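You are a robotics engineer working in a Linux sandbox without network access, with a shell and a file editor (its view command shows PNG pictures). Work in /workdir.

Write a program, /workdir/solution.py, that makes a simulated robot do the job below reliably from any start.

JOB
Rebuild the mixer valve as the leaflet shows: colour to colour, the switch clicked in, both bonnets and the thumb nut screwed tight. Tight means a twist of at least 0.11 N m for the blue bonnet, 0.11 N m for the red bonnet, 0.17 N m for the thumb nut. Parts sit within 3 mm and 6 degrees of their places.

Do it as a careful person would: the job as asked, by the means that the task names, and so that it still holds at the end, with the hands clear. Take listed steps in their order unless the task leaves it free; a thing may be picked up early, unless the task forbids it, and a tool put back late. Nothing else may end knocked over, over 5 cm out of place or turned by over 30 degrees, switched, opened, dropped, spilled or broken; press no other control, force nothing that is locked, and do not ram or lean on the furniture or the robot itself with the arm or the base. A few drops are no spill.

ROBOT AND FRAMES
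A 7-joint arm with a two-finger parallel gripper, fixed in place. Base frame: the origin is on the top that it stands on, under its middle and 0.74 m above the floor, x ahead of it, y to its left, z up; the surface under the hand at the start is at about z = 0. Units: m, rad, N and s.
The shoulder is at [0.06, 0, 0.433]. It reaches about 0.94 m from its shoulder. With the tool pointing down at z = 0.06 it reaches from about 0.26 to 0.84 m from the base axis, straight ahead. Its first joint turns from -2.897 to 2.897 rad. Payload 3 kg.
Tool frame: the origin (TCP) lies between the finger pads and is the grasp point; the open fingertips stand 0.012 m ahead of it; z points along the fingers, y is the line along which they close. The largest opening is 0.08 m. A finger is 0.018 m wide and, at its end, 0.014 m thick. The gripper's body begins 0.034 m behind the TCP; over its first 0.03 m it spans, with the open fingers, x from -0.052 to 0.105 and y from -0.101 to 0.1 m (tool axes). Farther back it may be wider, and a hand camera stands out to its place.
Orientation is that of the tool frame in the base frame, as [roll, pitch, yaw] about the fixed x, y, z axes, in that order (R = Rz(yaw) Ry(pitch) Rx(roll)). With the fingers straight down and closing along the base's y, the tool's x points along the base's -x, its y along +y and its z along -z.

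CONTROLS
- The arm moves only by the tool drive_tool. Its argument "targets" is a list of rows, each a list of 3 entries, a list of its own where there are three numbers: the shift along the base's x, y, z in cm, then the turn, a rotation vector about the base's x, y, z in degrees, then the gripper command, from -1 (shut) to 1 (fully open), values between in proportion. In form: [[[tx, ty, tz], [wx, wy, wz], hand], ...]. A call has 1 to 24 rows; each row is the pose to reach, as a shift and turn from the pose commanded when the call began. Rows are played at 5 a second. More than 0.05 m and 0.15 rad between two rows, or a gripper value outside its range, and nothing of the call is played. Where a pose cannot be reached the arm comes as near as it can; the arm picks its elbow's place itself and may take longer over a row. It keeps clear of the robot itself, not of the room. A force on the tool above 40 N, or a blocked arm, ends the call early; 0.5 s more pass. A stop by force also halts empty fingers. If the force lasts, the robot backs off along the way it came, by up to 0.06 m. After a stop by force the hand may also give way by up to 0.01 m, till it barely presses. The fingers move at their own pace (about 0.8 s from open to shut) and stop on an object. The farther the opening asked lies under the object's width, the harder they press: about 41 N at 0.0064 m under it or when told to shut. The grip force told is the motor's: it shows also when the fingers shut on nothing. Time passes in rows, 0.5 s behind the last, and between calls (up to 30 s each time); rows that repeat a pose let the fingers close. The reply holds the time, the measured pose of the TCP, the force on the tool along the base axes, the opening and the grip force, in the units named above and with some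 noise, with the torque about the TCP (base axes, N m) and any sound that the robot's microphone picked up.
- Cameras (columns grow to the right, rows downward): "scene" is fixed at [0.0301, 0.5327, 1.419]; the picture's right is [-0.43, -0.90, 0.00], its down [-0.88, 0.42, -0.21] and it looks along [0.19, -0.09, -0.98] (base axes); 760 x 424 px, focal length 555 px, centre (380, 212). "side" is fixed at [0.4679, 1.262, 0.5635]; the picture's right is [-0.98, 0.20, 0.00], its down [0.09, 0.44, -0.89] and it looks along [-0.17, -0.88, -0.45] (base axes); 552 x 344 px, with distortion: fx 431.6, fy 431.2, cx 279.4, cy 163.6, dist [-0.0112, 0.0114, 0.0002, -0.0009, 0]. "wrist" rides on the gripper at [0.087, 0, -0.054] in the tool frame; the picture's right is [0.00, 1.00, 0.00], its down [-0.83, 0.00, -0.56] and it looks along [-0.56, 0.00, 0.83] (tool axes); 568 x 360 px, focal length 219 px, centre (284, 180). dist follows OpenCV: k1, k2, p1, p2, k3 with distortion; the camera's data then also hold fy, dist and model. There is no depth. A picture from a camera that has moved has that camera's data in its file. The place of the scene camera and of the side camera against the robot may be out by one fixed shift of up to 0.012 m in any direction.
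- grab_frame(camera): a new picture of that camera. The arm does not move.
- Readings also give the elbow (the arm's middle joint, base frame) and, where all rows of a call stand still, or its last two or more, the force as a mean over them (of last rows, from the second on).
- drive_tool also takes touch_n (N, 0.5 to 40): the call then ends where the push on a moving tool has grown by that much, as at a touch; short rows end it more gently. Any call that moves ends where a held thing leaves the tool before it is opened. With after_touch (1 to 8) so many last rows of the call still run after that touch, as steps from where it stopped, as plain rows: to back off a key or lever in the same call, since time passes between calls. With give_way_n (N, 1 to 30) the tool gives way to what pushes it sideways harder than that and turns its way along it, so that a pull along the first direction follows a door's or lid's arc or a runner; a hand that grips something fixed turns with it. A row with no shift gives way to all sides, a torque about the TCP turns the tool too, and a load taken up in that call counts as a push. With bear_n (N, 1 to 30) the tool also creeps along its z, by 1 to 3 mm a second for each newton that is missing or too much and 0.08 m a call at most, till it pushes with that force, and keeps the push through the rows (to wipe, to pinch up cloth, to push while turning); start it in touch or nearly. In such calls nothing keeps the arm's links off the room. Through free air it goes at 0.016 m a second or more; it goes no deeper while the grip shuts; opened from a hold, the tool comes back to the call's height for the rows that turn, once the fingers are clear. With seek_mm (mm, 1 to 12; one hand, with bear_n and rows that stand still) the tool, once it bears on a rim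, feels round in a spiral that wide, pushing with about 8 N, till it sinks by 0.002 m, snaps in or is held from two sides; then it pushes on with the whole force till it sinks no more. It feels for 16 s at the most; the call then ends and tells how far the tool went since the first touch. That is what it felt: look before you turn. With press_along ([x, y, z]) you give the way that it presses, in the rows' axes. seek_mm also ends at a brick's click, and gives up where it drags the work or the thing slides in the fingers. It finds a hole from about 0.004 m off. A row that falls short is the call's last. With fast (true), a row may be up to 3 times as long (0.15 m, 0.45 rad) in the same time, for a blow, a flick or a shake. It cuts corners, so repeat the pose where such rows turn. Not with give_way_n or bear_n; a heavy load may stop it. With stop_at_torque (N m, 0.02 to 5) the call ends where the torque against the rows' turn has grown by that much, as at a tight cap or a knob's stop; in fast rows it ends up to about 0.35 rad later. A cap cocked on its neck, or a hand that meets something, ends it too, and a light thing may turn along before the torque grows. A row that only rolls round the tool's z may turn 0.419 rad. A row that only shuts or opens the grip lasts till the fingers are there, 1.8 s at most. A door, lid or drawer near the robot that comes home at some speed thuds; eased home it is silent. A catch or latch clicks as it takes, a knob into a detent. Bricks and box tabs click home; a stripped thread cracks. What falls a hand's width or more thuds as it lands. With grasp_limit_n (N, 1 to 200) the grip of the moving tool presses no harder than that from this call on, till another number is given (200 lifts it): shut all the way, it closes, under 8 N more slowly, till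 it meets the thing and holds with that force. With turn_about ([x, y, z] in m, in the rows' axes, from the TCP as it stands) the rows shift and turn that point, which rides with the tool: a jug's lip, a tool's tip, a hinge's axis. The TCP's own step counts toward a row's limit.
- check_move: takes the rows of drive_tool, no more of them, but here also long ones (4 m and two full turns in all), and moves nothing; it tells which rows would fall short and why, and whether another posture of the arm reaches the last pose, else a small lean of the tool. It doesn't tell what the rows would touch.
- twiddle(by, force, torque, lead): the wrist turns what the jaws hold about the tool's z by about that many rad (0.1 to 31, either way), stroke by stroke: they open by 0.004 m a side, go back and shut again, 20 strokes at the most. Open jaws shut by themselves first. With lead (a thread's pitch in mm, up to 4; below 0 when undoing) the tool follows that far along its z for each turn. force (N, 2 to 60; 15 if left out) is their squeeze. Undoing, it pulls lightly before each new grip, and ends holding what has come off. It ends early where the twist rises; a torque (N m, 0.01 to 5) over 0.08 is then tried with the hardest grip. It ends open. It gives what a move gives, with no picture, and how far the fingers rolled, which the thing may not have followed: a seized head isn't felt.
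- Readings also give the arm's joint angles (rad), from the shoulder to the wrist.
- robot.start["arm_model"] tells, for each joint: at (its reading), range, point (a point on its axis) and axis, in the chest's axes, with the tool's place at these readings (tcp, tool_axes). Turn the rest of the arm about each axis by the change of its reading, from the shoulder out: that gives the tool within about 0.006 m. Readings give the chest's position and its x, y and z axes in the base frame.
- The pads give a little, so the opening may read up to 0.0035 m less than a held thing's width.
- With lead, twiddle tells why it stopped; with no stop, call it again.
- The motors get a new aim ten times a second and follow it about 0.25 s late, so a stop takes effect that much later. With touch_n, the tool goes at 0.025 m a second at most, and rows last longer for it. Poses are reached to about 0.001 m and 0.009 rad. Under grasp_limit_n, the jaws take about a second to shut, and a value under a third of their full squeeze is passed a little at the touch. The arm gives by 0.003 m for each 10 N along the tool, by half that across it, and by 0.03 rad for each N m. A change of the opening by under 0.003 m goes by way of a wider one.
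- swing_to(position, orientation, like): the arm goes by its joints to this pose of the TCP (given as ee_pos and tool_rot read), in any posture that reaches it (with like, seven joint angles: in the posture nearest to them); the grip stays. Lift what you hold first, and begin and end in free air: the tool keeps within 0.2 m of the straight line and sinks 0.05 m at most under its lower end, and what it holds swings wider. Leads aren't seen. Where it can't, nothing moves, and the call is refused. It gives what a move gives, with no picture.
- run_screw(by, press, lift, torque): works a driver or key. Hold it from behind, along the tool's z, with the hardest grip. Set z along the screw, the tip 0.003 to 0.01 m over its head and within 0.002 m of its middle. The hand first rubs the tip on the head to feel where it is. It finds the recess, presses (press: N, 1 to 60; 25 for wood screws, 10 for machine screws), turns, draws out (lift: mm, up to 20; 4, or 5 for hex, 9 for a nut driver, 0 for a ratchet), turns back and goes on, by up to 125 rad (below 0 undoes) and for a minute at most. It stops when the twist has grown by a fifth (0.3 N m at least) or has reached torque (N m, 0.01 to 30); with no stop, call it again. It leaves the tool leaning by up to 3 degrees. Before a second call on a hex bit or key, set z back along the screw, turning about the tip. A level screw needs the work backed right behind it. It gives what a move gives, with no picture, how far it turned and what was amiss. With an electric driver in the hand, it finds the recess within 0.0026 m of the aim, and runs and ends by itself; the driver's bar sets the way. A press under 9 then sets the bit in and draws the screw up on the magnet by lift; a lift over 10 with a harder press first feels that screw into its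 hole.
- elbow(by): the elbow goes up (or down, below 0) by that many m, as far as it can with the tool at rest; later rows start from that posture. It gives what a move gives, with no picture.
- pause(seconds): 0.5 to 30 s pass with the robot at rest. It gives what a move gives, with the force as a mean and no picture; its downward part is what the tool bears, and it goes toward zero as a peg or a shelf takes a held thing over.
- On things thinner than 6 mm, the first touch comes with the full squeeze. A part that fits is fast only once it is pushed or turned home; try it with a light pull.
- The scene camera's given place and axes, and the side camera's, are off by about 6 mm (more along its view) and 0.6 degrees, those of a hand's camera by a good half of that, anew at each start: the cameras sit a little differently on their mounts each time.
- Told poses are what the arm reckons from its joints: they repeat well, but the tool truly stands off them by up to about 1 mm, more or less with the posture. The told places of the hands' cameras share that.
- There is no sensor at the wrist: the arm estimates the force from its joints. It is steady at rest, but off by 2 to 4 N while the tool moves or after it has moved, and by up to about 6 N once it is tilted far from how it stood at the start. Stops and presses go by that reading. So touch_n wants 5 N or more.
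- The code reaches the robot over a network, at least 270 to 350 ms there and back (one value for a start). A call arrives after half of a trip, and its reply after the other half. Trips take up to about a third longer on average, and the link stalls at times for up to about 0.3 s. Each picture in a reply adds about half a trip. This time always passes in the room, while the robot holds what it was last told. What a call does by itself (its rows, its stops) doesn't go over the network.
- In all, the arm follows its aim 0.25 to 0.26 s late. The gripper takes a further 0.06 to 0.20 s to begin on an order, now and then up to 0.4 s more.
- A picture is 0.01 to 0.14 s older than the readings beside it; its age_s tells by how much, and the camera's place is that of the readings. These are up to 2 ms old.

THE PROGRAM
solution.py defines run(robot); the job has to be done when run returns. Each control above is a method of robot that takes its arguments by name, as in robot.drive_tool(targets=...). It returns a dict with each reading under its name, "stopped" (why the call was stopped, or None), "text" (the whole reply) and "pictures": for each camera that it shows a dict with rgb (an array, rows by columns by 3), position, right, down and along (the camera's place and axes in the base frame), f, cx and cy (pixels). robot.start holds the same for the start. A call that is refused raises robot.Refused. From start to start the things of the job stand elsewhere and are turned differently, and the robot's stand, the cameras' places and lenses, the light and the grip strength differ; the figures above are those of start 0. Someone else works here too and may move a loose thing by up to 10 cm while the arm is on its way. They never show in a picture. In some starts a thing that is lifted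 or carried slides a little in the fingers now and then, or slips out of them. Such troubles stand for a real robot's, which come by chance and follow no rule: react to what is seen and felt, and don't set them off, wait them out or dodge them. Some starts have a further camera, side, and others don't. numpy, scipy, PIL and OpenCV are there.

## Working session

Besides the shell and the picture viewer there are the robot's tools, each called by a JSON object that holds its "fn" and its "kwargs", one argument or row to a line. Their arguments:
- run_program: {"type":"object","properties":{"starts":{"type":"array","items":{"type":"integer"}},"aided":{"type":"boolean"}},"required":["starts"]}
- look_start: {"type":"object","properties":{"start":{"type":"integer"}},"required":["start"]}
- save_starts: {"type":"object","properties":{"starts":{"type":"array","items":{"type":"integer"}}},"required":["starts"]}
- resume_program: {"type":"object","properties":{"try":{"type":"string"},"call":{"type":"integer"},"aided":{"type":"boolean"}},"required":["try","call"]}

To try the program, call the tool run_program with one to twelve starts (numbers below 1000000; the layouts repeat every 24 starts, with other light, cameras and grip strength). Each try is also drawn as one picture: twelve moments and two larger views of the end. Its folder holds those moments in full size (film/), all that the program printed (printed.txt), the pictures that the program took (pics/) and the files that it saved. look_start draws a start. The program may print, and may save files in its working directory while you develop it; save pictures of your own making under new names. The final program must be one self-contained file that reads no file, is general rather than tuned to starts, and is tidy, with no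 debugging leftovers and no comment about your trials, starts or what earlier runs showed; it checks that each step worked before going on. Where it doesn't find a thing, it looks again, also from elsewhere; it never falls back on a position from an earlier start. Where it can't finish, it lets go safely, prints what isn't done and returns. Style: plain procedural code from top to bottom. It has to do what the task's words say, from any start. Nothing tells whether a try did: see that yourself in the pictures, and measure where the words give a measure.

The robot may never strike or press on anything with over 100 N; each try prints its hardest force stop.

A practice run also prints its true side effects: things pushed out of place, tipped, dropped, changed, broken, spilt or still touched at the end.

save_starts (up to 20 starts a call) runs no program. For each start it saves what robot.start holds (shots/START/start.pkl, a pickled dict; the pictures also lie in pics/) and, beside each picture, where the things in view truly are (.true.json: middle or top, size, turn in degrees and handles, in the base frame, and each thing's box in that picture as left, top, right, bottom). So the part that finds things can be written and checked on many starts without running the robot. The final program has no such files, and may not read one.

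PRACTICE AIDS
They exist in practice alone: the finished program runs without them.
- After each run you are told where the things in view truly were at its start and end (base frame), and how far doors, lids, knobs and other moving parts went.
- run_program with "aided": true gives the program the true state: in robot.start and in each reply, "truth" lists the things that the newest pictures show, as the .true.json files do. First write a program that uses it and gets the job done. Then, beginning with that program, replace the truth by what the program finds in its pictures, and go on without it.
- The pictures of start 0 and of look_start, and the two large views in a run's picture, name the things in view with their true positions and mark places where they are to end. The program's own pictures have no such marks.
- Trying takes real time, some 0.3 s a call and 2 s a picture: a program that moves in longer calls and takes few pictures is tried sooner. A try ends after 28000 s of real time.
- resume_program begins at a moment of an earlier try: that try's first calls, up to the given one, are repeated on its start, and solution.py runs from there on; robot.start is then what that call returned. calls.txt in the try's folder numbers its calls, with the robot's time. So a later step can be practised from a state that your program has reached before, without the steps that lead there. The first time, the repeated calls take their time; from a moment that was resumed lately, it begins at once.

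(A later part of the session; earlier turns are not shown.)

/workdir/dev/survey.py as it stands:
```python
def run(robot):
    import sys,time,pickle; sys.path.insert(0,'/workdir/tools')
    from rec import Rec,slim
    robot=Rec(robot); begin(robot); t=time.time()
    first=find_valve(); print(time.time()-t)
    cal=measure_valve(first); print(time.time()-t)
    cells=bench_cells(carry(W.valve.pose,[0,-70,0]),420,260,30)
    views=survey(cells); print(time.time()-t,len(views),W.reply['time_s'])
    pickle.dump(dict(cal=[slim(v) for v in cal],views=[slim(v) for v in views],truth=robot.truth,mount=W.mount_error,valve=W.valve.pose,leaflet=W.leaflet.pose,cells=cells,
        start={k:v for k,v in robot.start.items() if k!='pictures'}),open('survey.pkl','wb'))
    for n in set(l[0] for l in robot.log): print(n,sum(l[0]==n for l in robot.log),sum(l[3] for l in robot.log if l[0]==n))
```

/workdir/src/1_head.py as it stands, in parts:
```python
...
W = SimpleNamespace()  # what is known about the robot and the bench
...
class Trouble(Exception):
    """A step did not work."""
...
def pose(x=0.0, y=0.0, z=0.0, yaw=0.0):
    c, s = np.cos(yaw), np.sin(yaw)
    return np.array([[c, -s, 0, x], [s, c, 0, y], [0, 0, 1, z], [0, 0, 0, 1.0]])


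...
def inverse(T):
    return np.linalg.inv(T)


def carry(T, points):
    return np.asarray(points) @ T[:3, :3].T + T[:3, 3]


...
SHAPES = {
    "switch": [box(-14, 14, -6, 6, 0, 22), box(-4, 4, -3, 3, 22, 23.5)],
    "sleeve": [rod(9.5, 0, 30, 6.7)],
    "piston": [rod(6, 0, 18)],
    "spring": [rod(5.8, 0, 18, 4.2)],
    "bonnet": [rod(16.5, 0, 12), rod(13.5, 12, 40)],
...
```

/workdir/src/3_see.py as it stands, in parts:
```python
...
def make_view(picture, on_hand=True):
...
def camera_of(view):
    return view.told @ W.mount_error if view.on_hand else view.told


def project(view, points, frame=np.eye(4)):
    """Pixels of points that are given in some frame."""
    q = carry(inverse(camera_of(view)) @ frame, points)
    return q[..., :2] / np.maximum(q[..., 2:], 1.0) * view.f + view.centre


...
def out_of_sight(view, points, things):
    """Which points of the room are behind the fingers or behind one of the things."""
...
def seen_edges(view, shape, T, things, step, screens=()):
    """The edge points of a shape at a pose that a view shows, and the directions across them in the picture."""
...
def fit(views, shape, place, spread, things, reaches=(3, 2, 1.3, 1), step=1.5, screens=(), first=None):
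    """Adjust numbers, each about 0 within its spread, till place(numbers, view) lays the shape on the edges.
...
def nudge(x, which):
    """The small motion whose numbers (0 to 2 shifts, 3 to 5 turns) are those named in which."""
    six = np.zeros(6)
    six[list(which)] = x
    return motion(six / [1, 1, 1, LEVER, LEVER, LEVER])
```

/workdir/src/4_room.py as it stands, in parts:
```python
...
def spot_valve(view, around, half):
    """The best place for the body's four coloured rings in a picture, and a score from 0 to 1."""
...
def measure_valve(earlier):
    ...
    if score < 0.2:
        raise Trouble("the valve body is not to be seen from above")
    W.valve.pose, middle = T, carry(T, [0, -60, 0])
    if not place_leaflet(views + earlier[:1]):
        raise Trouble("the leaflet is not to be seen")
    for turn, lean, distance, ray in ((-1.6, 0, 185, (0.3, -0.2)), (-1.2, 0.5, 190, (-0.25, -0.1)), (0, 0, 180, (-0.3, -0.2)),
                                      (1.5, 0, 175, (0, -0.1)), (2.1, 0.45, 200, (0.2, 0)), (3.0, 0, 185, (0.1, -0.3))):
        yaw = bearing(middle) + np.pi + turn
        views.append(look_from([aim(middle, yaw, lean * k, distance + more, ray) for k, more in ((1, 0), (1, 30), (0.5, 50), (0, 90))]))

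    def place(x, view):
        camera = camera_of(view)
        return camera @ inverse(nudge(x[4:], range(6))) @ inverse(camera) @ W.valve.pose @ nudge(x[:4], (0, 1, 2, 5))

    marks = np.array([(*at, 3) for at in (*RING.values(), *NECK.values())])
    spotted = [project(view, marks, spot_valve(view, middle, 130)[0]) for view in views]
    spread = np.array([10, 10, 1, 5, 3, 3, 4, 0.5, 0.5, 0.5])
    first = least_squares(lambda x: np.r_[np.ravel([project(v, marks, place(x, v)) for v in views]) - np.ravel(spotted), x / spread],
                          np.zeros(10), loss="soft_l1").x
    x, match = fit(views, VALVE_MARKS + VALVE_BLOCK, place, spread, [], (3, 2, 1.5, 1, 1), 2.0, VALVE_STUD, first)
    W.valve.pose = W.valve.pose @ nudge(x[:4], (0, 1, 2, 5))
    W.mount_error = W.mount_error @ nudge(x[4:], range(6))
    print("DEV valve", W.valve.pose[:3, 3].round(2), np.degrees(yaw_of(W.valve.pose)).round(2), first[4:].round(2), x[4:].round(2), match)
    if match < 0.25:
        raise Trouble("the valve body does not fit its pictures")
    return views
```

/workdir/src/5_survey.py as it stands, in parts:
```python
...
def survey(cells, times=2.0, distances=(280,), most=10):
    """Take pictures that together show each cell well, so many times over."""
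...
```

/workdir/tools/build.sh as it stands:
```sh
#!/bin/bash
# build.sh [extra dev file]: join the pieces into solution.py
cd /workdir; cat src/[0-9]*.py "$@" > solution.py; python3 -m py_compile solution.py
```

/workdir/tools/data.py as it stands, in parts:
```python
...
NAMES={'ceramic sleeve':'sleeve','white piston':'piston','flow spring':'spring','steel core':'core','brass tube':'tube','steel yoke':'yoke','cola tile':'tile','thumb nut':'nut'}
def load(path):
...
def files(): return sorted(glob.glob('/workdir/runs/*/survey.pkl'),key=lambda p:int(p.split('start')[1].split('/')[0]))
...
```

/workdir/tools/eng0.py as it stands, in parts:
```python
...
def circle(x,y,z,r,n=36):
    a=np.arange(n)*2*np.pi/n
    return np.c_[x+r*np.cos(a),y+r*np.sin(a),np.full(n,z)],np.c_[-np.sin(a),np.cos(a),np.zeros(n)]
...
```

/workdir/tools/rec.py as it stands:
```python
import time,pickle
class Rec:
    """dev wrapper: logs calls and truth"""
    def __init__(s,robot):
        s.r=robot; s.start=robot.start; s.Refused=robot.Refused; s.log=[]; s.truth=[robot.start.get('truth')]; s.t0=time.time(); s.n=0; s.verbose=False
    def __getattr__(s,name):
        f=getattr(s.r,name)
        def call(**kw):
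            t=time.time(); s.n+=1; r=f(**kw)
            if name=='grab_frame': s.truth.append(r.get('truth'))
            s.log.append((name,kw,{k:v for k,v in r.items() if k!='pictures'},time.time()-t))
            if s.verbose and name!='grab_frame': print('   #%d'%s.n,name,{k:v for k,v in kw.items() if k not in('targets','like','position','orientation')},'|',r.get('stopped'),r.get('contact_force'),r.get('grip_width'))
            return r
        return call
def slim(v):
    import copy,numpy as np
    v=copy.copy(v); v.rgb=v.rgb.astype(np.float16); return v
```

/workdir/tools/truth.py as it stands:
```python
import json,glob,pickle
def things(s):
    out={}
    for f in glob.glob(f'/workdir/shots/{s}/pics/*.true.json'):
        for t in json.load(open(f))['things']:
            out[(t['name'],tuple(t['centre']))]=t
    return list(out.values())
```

View /workdir/tmp/a.png

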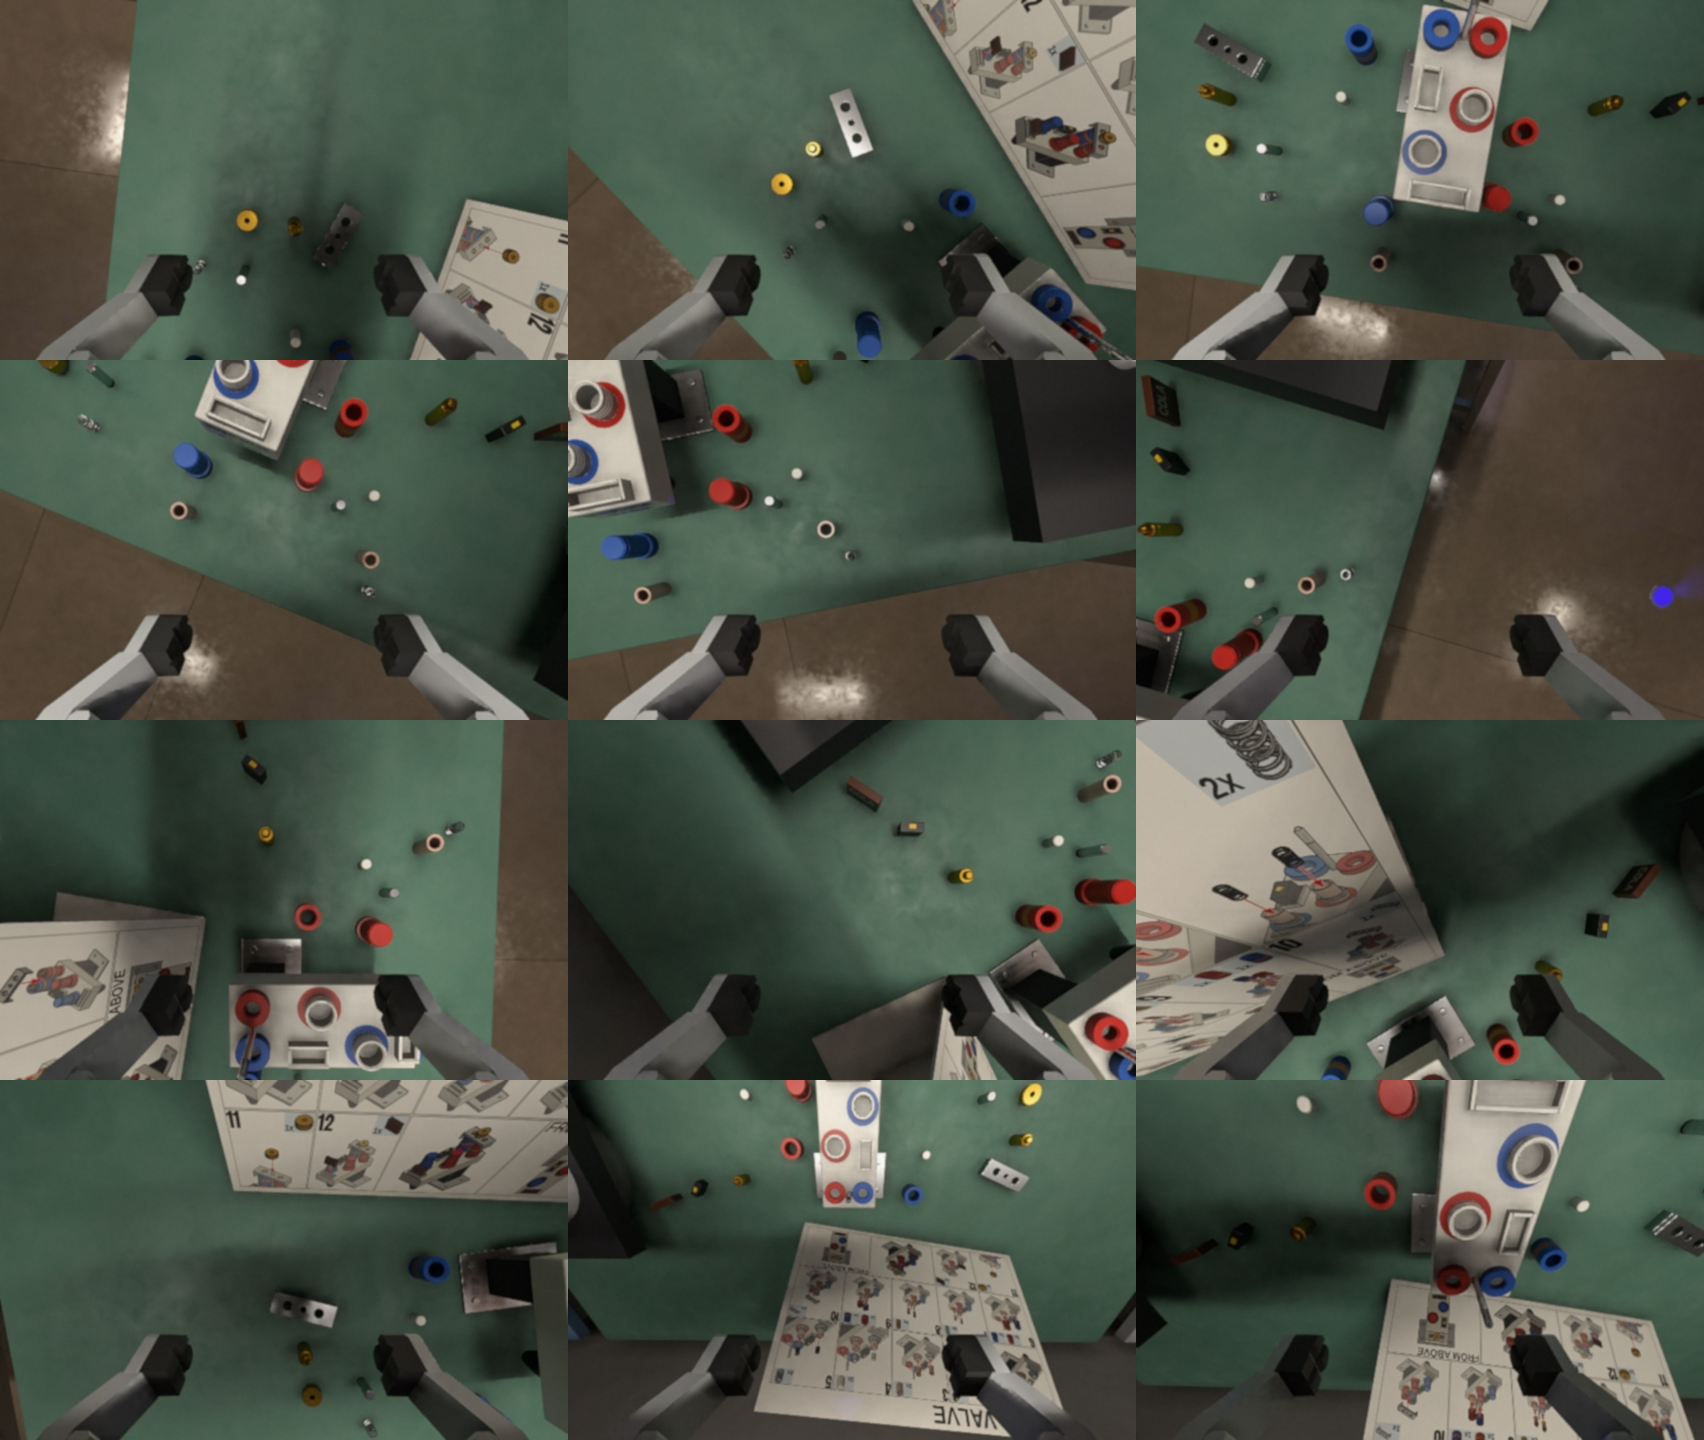

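```bash
cd /workdir; python3 - <<'E'
p='/workdir/src/4_room.py'; s=open(p).read()
s=s.replace('''(0.5, 50), (0, 90))]))

    def place(x, view):''','''(0.5, 50), (0, 90))]))
    calibrate(views[1:])
    return views


def calibrate(views):
    """Settle the body's pose and the camera's mounting together, on pictures from different sides."""
    def place(x, view):''')
s=s.replace('spot_valve(view, middle, 130)','spot_valve(view, carry(W.valve.pose, [0, -60, 0]), 130)')
s=s.replace('''        raise Trouble("the valve body does not fit its pictures")
    return views
''','''        raise Trouble("the valve body does not fit its pictures")
''')
open(p,'w').write(s)
E
tools/build.sh dev/survey.py
cat >> tools/data.py <<'E'
def crop(v,point,half,size=300,draw=()):
    """zoomed crop about a 3d point, half width in mm; draw: (shape,T) edges"""
    c=project(v,point); depth=carry(inverse(camera_of(v)),point)[2]; k=size/2/(half*v.f/depth)
    M=np.array([[k,0,size/2-k*c[0]],[0,k,size/2-k*c[1]]])
    im=cv2.warpAffine(v.rgb[...,::-1],M,(size,size),flags=cv2.INTER_CUBIC)
    im=(255*(im.clip(0,255)/255)**0.7).astype(np.uint8).copy()
    for shape,T in draw:
        p,_=seen_edges(v,shape,T,[],1.5)
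        for u in project(v,p,T): cv2.circle(im,tuple(int(round(a)) for a in M@np.r_[u,1]),1,(255,0,255),-1)
    return im
def sheet(ims,n,path='/workdir/tmp/a.png'):
    ims=list(ims)+[ims[0]*0]*(-len(ims)%n); cv2.imwrite(path,np.vstack([np.hstack(ims[i:i+n]) for i in range(0,len(ims),n)]))
E
cat > tmp/t5.py <<'E'
import sys; sys.path.insert(0,'/workdir/tools')
from data import *
from truth import things
d=load('runs/008_start24/survey.pkl'); W.mount_error=np.eye(4)
L=pickle.load(open('runs/006_start0/log.pkl','rb')); W.width=80
V=[make_view(e['cam']) for e in L]
calibrate(V[:15])
tr=[(NAMES.get(t['name'],t['name']),np.array(t['centre'])*1000,np.radians(t['yaw'])) for t in things(0)]+[('switch',np.array([287,283,11.]),0)]
ims=[]
for n,c,yaw in tr:
    k=n.split()[-1]
    vs=sorted([v for v in V if not out_of_sight(v,c[None],W.fixtures)[0]],key=lambda v:np.linalg.norm(v.told[:3,3]-c))[:2]
    if np.linalg.norm(vs[1].told[:3,3]-c)>235: continue
    best=None
    for y0 in ([yaw] if k!='switch' else np.arange(0,3.14,.2)):
        T=pose(c[0],c[1],0,y0); x,m=fit(vs,SHAPES[k],lambda x,v:T@nudge(x,(0,1,2,5)),[3,3,.5,10],[],(4,3,2,1))
        if best is None or m>best[0]: best=(m,x,T@nudge(x,(0,1,2,5)))
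    m,x,T=best
    print(n,x,m)
    for v in vs: ims.append(crop(v,c,45 if k=='yoke' else 28,330,[(SHAPES[k],T)]))
sheet(ims,6)
E
python3 tmp/t5.py
```

```text
DEV valve [409.14 297.77  90.27] -135.07 [ 0.47 -0.04 -2.38  0.88  0.04 -0.2 ] [ 1.21 -0.53 -3.14  0.57 -0.28 -0.45] 0.6560933501623298
sleeve [-0.3   0.97 -0.38  0.01] 0.6755670125568025
piston [ 1.11  0.31 -0.61  0.  ] 0.6710834784186279
spring [ 0.66  0.76 -0.14  0.  ] 0.6856057823575284
core [ 0.56  0.94 -1.18  0.  ] 0.5621583651528373
tube [ 0.13  0.86 -0.85 -0.01] 0.5647111489955794
blue coil [ 0.1   0.89 -0.36  0.01] 0.5303667283717556
sleeve [ 0.04  0.98 -0.57  0.01] 0.643483885654488
piston [ 0.37  0.8  -1.11 -0.  ] 0.6772402821637568
core [ 0.63  1.04 -0.71  0.01] 0.6187486382955063
yoke [-0.45  0.37  0.17  0.1 ] 0.7314874147477309
tile [ 0.12  0.88 -0.05 -0.34] 0.6362789819129964
blue bonnet [ 0.63  0.85 -1.02 -0.01] 0.5376970900652525
red bonnet [ 0.45  0.3  -0.01 -0.01] 0.49081367697540174
nut [-0.25  0.49  0.22 -0.01] 0.650133168228015
switch [0.45 1.06 0.17 0.3 ] 0.25107724333480547
```

View /workdir/tmp/a.png

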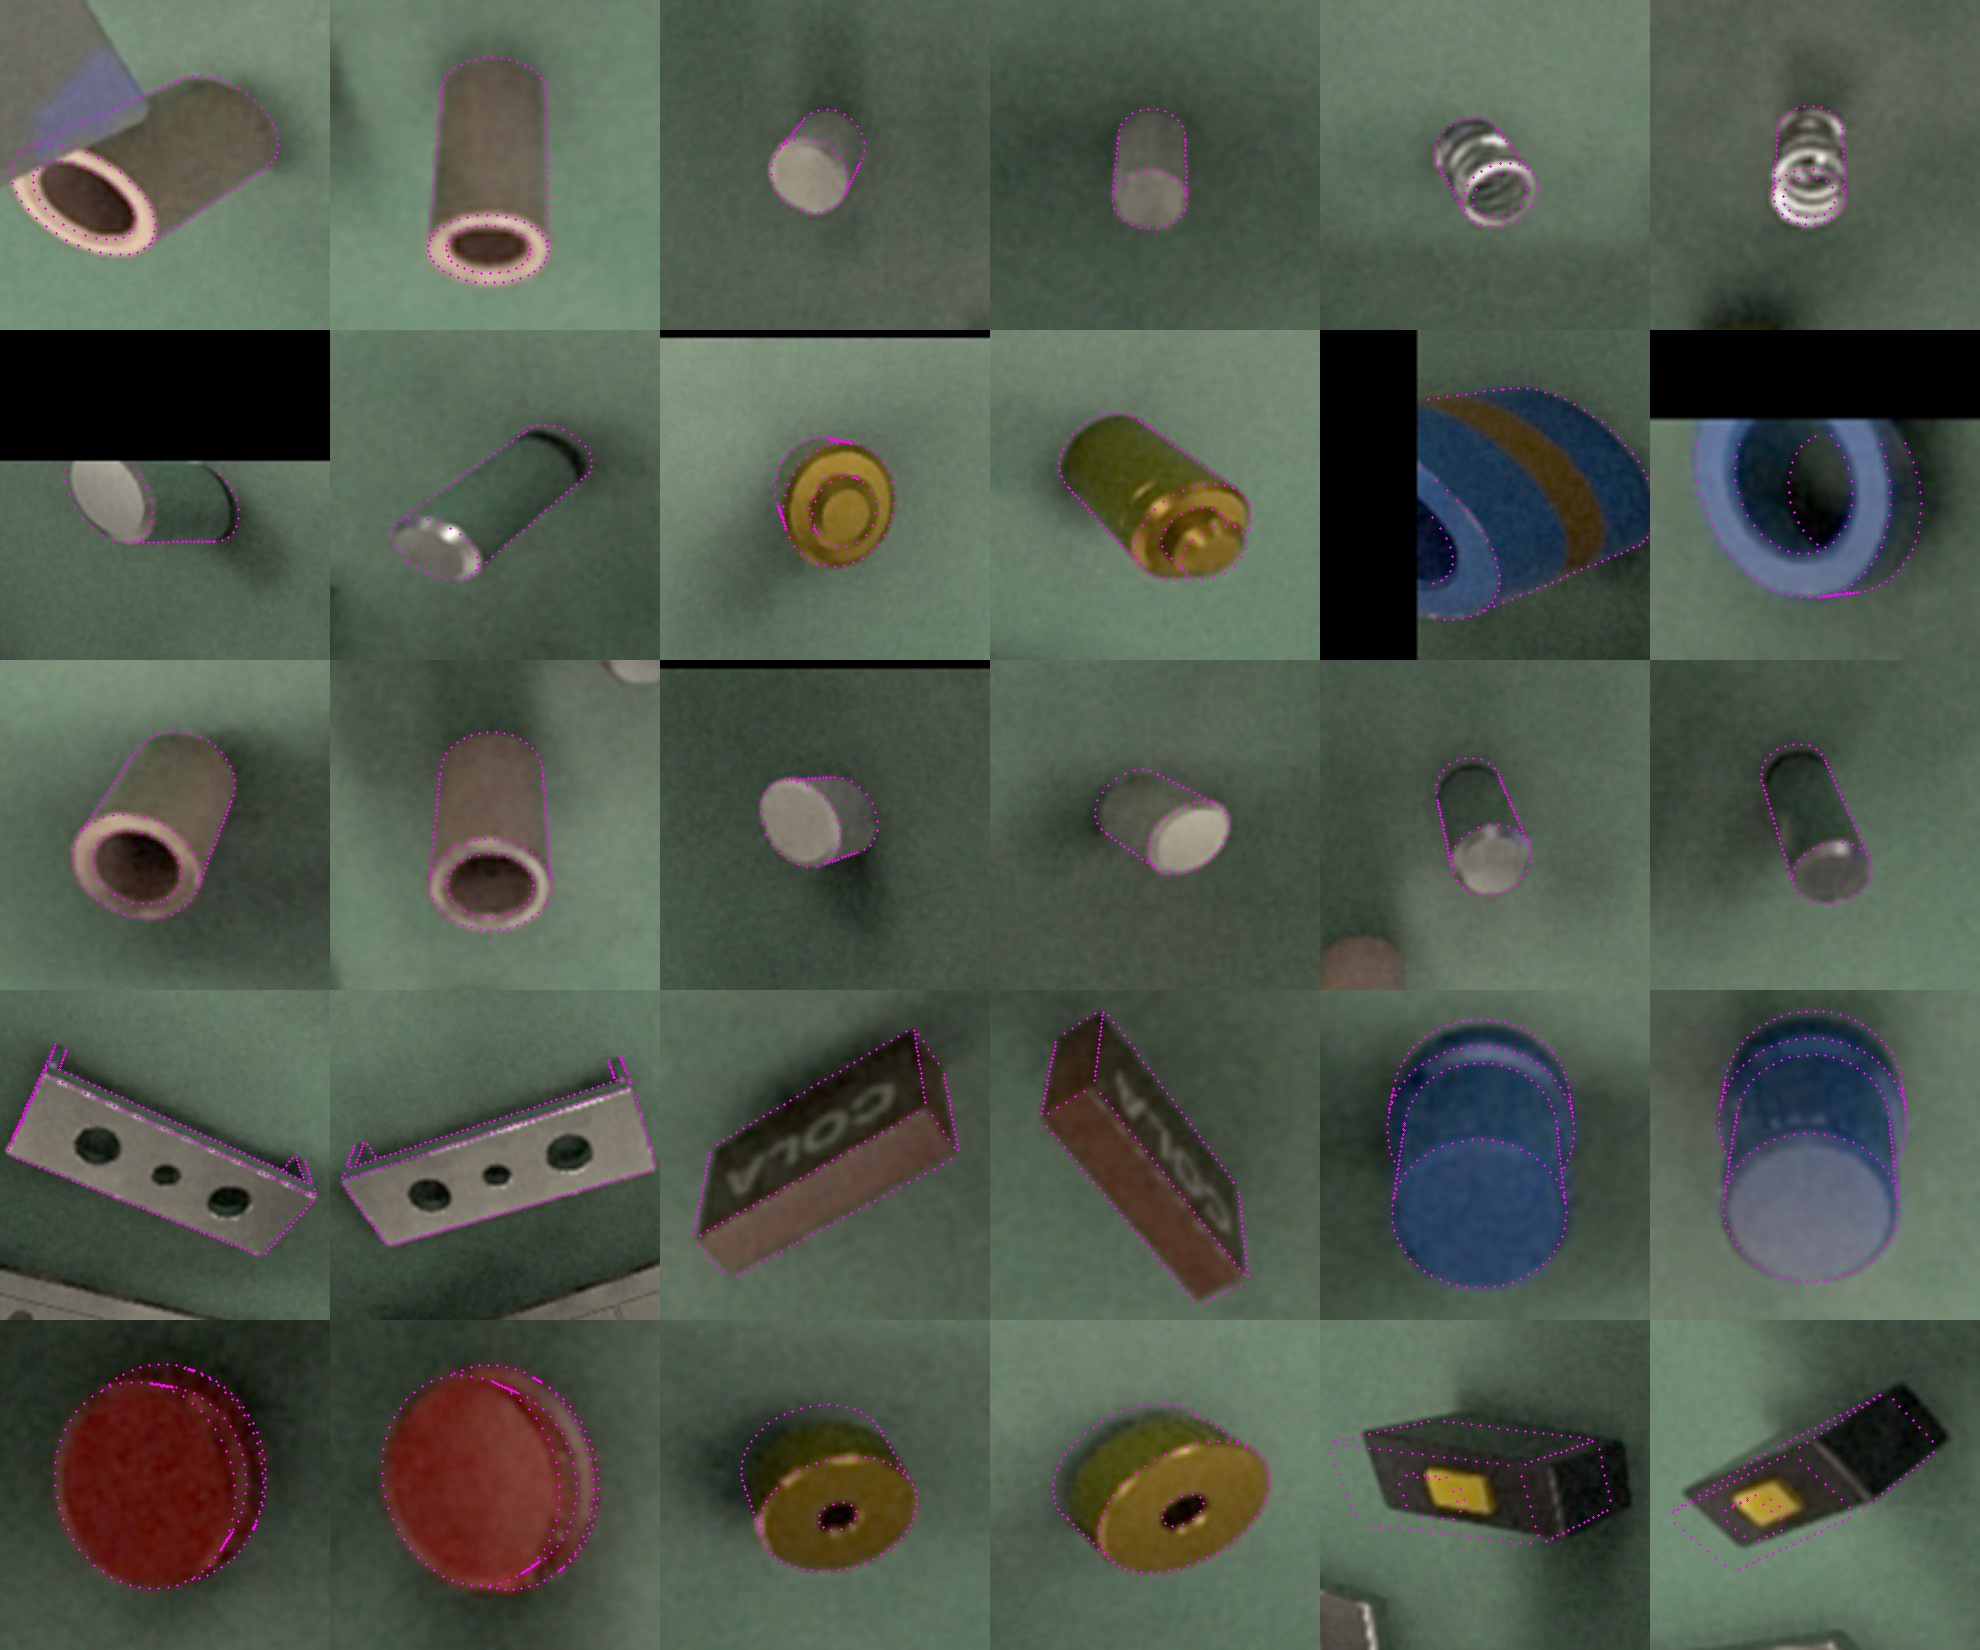

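```bash
cd /workdir
sed -i 's/^    for n in set(l\[0\].*$//; s/; print(time.time()-t)$//' dev/survey.py; tools/build.sh dev/survey.py
```

```text
(no output)
```

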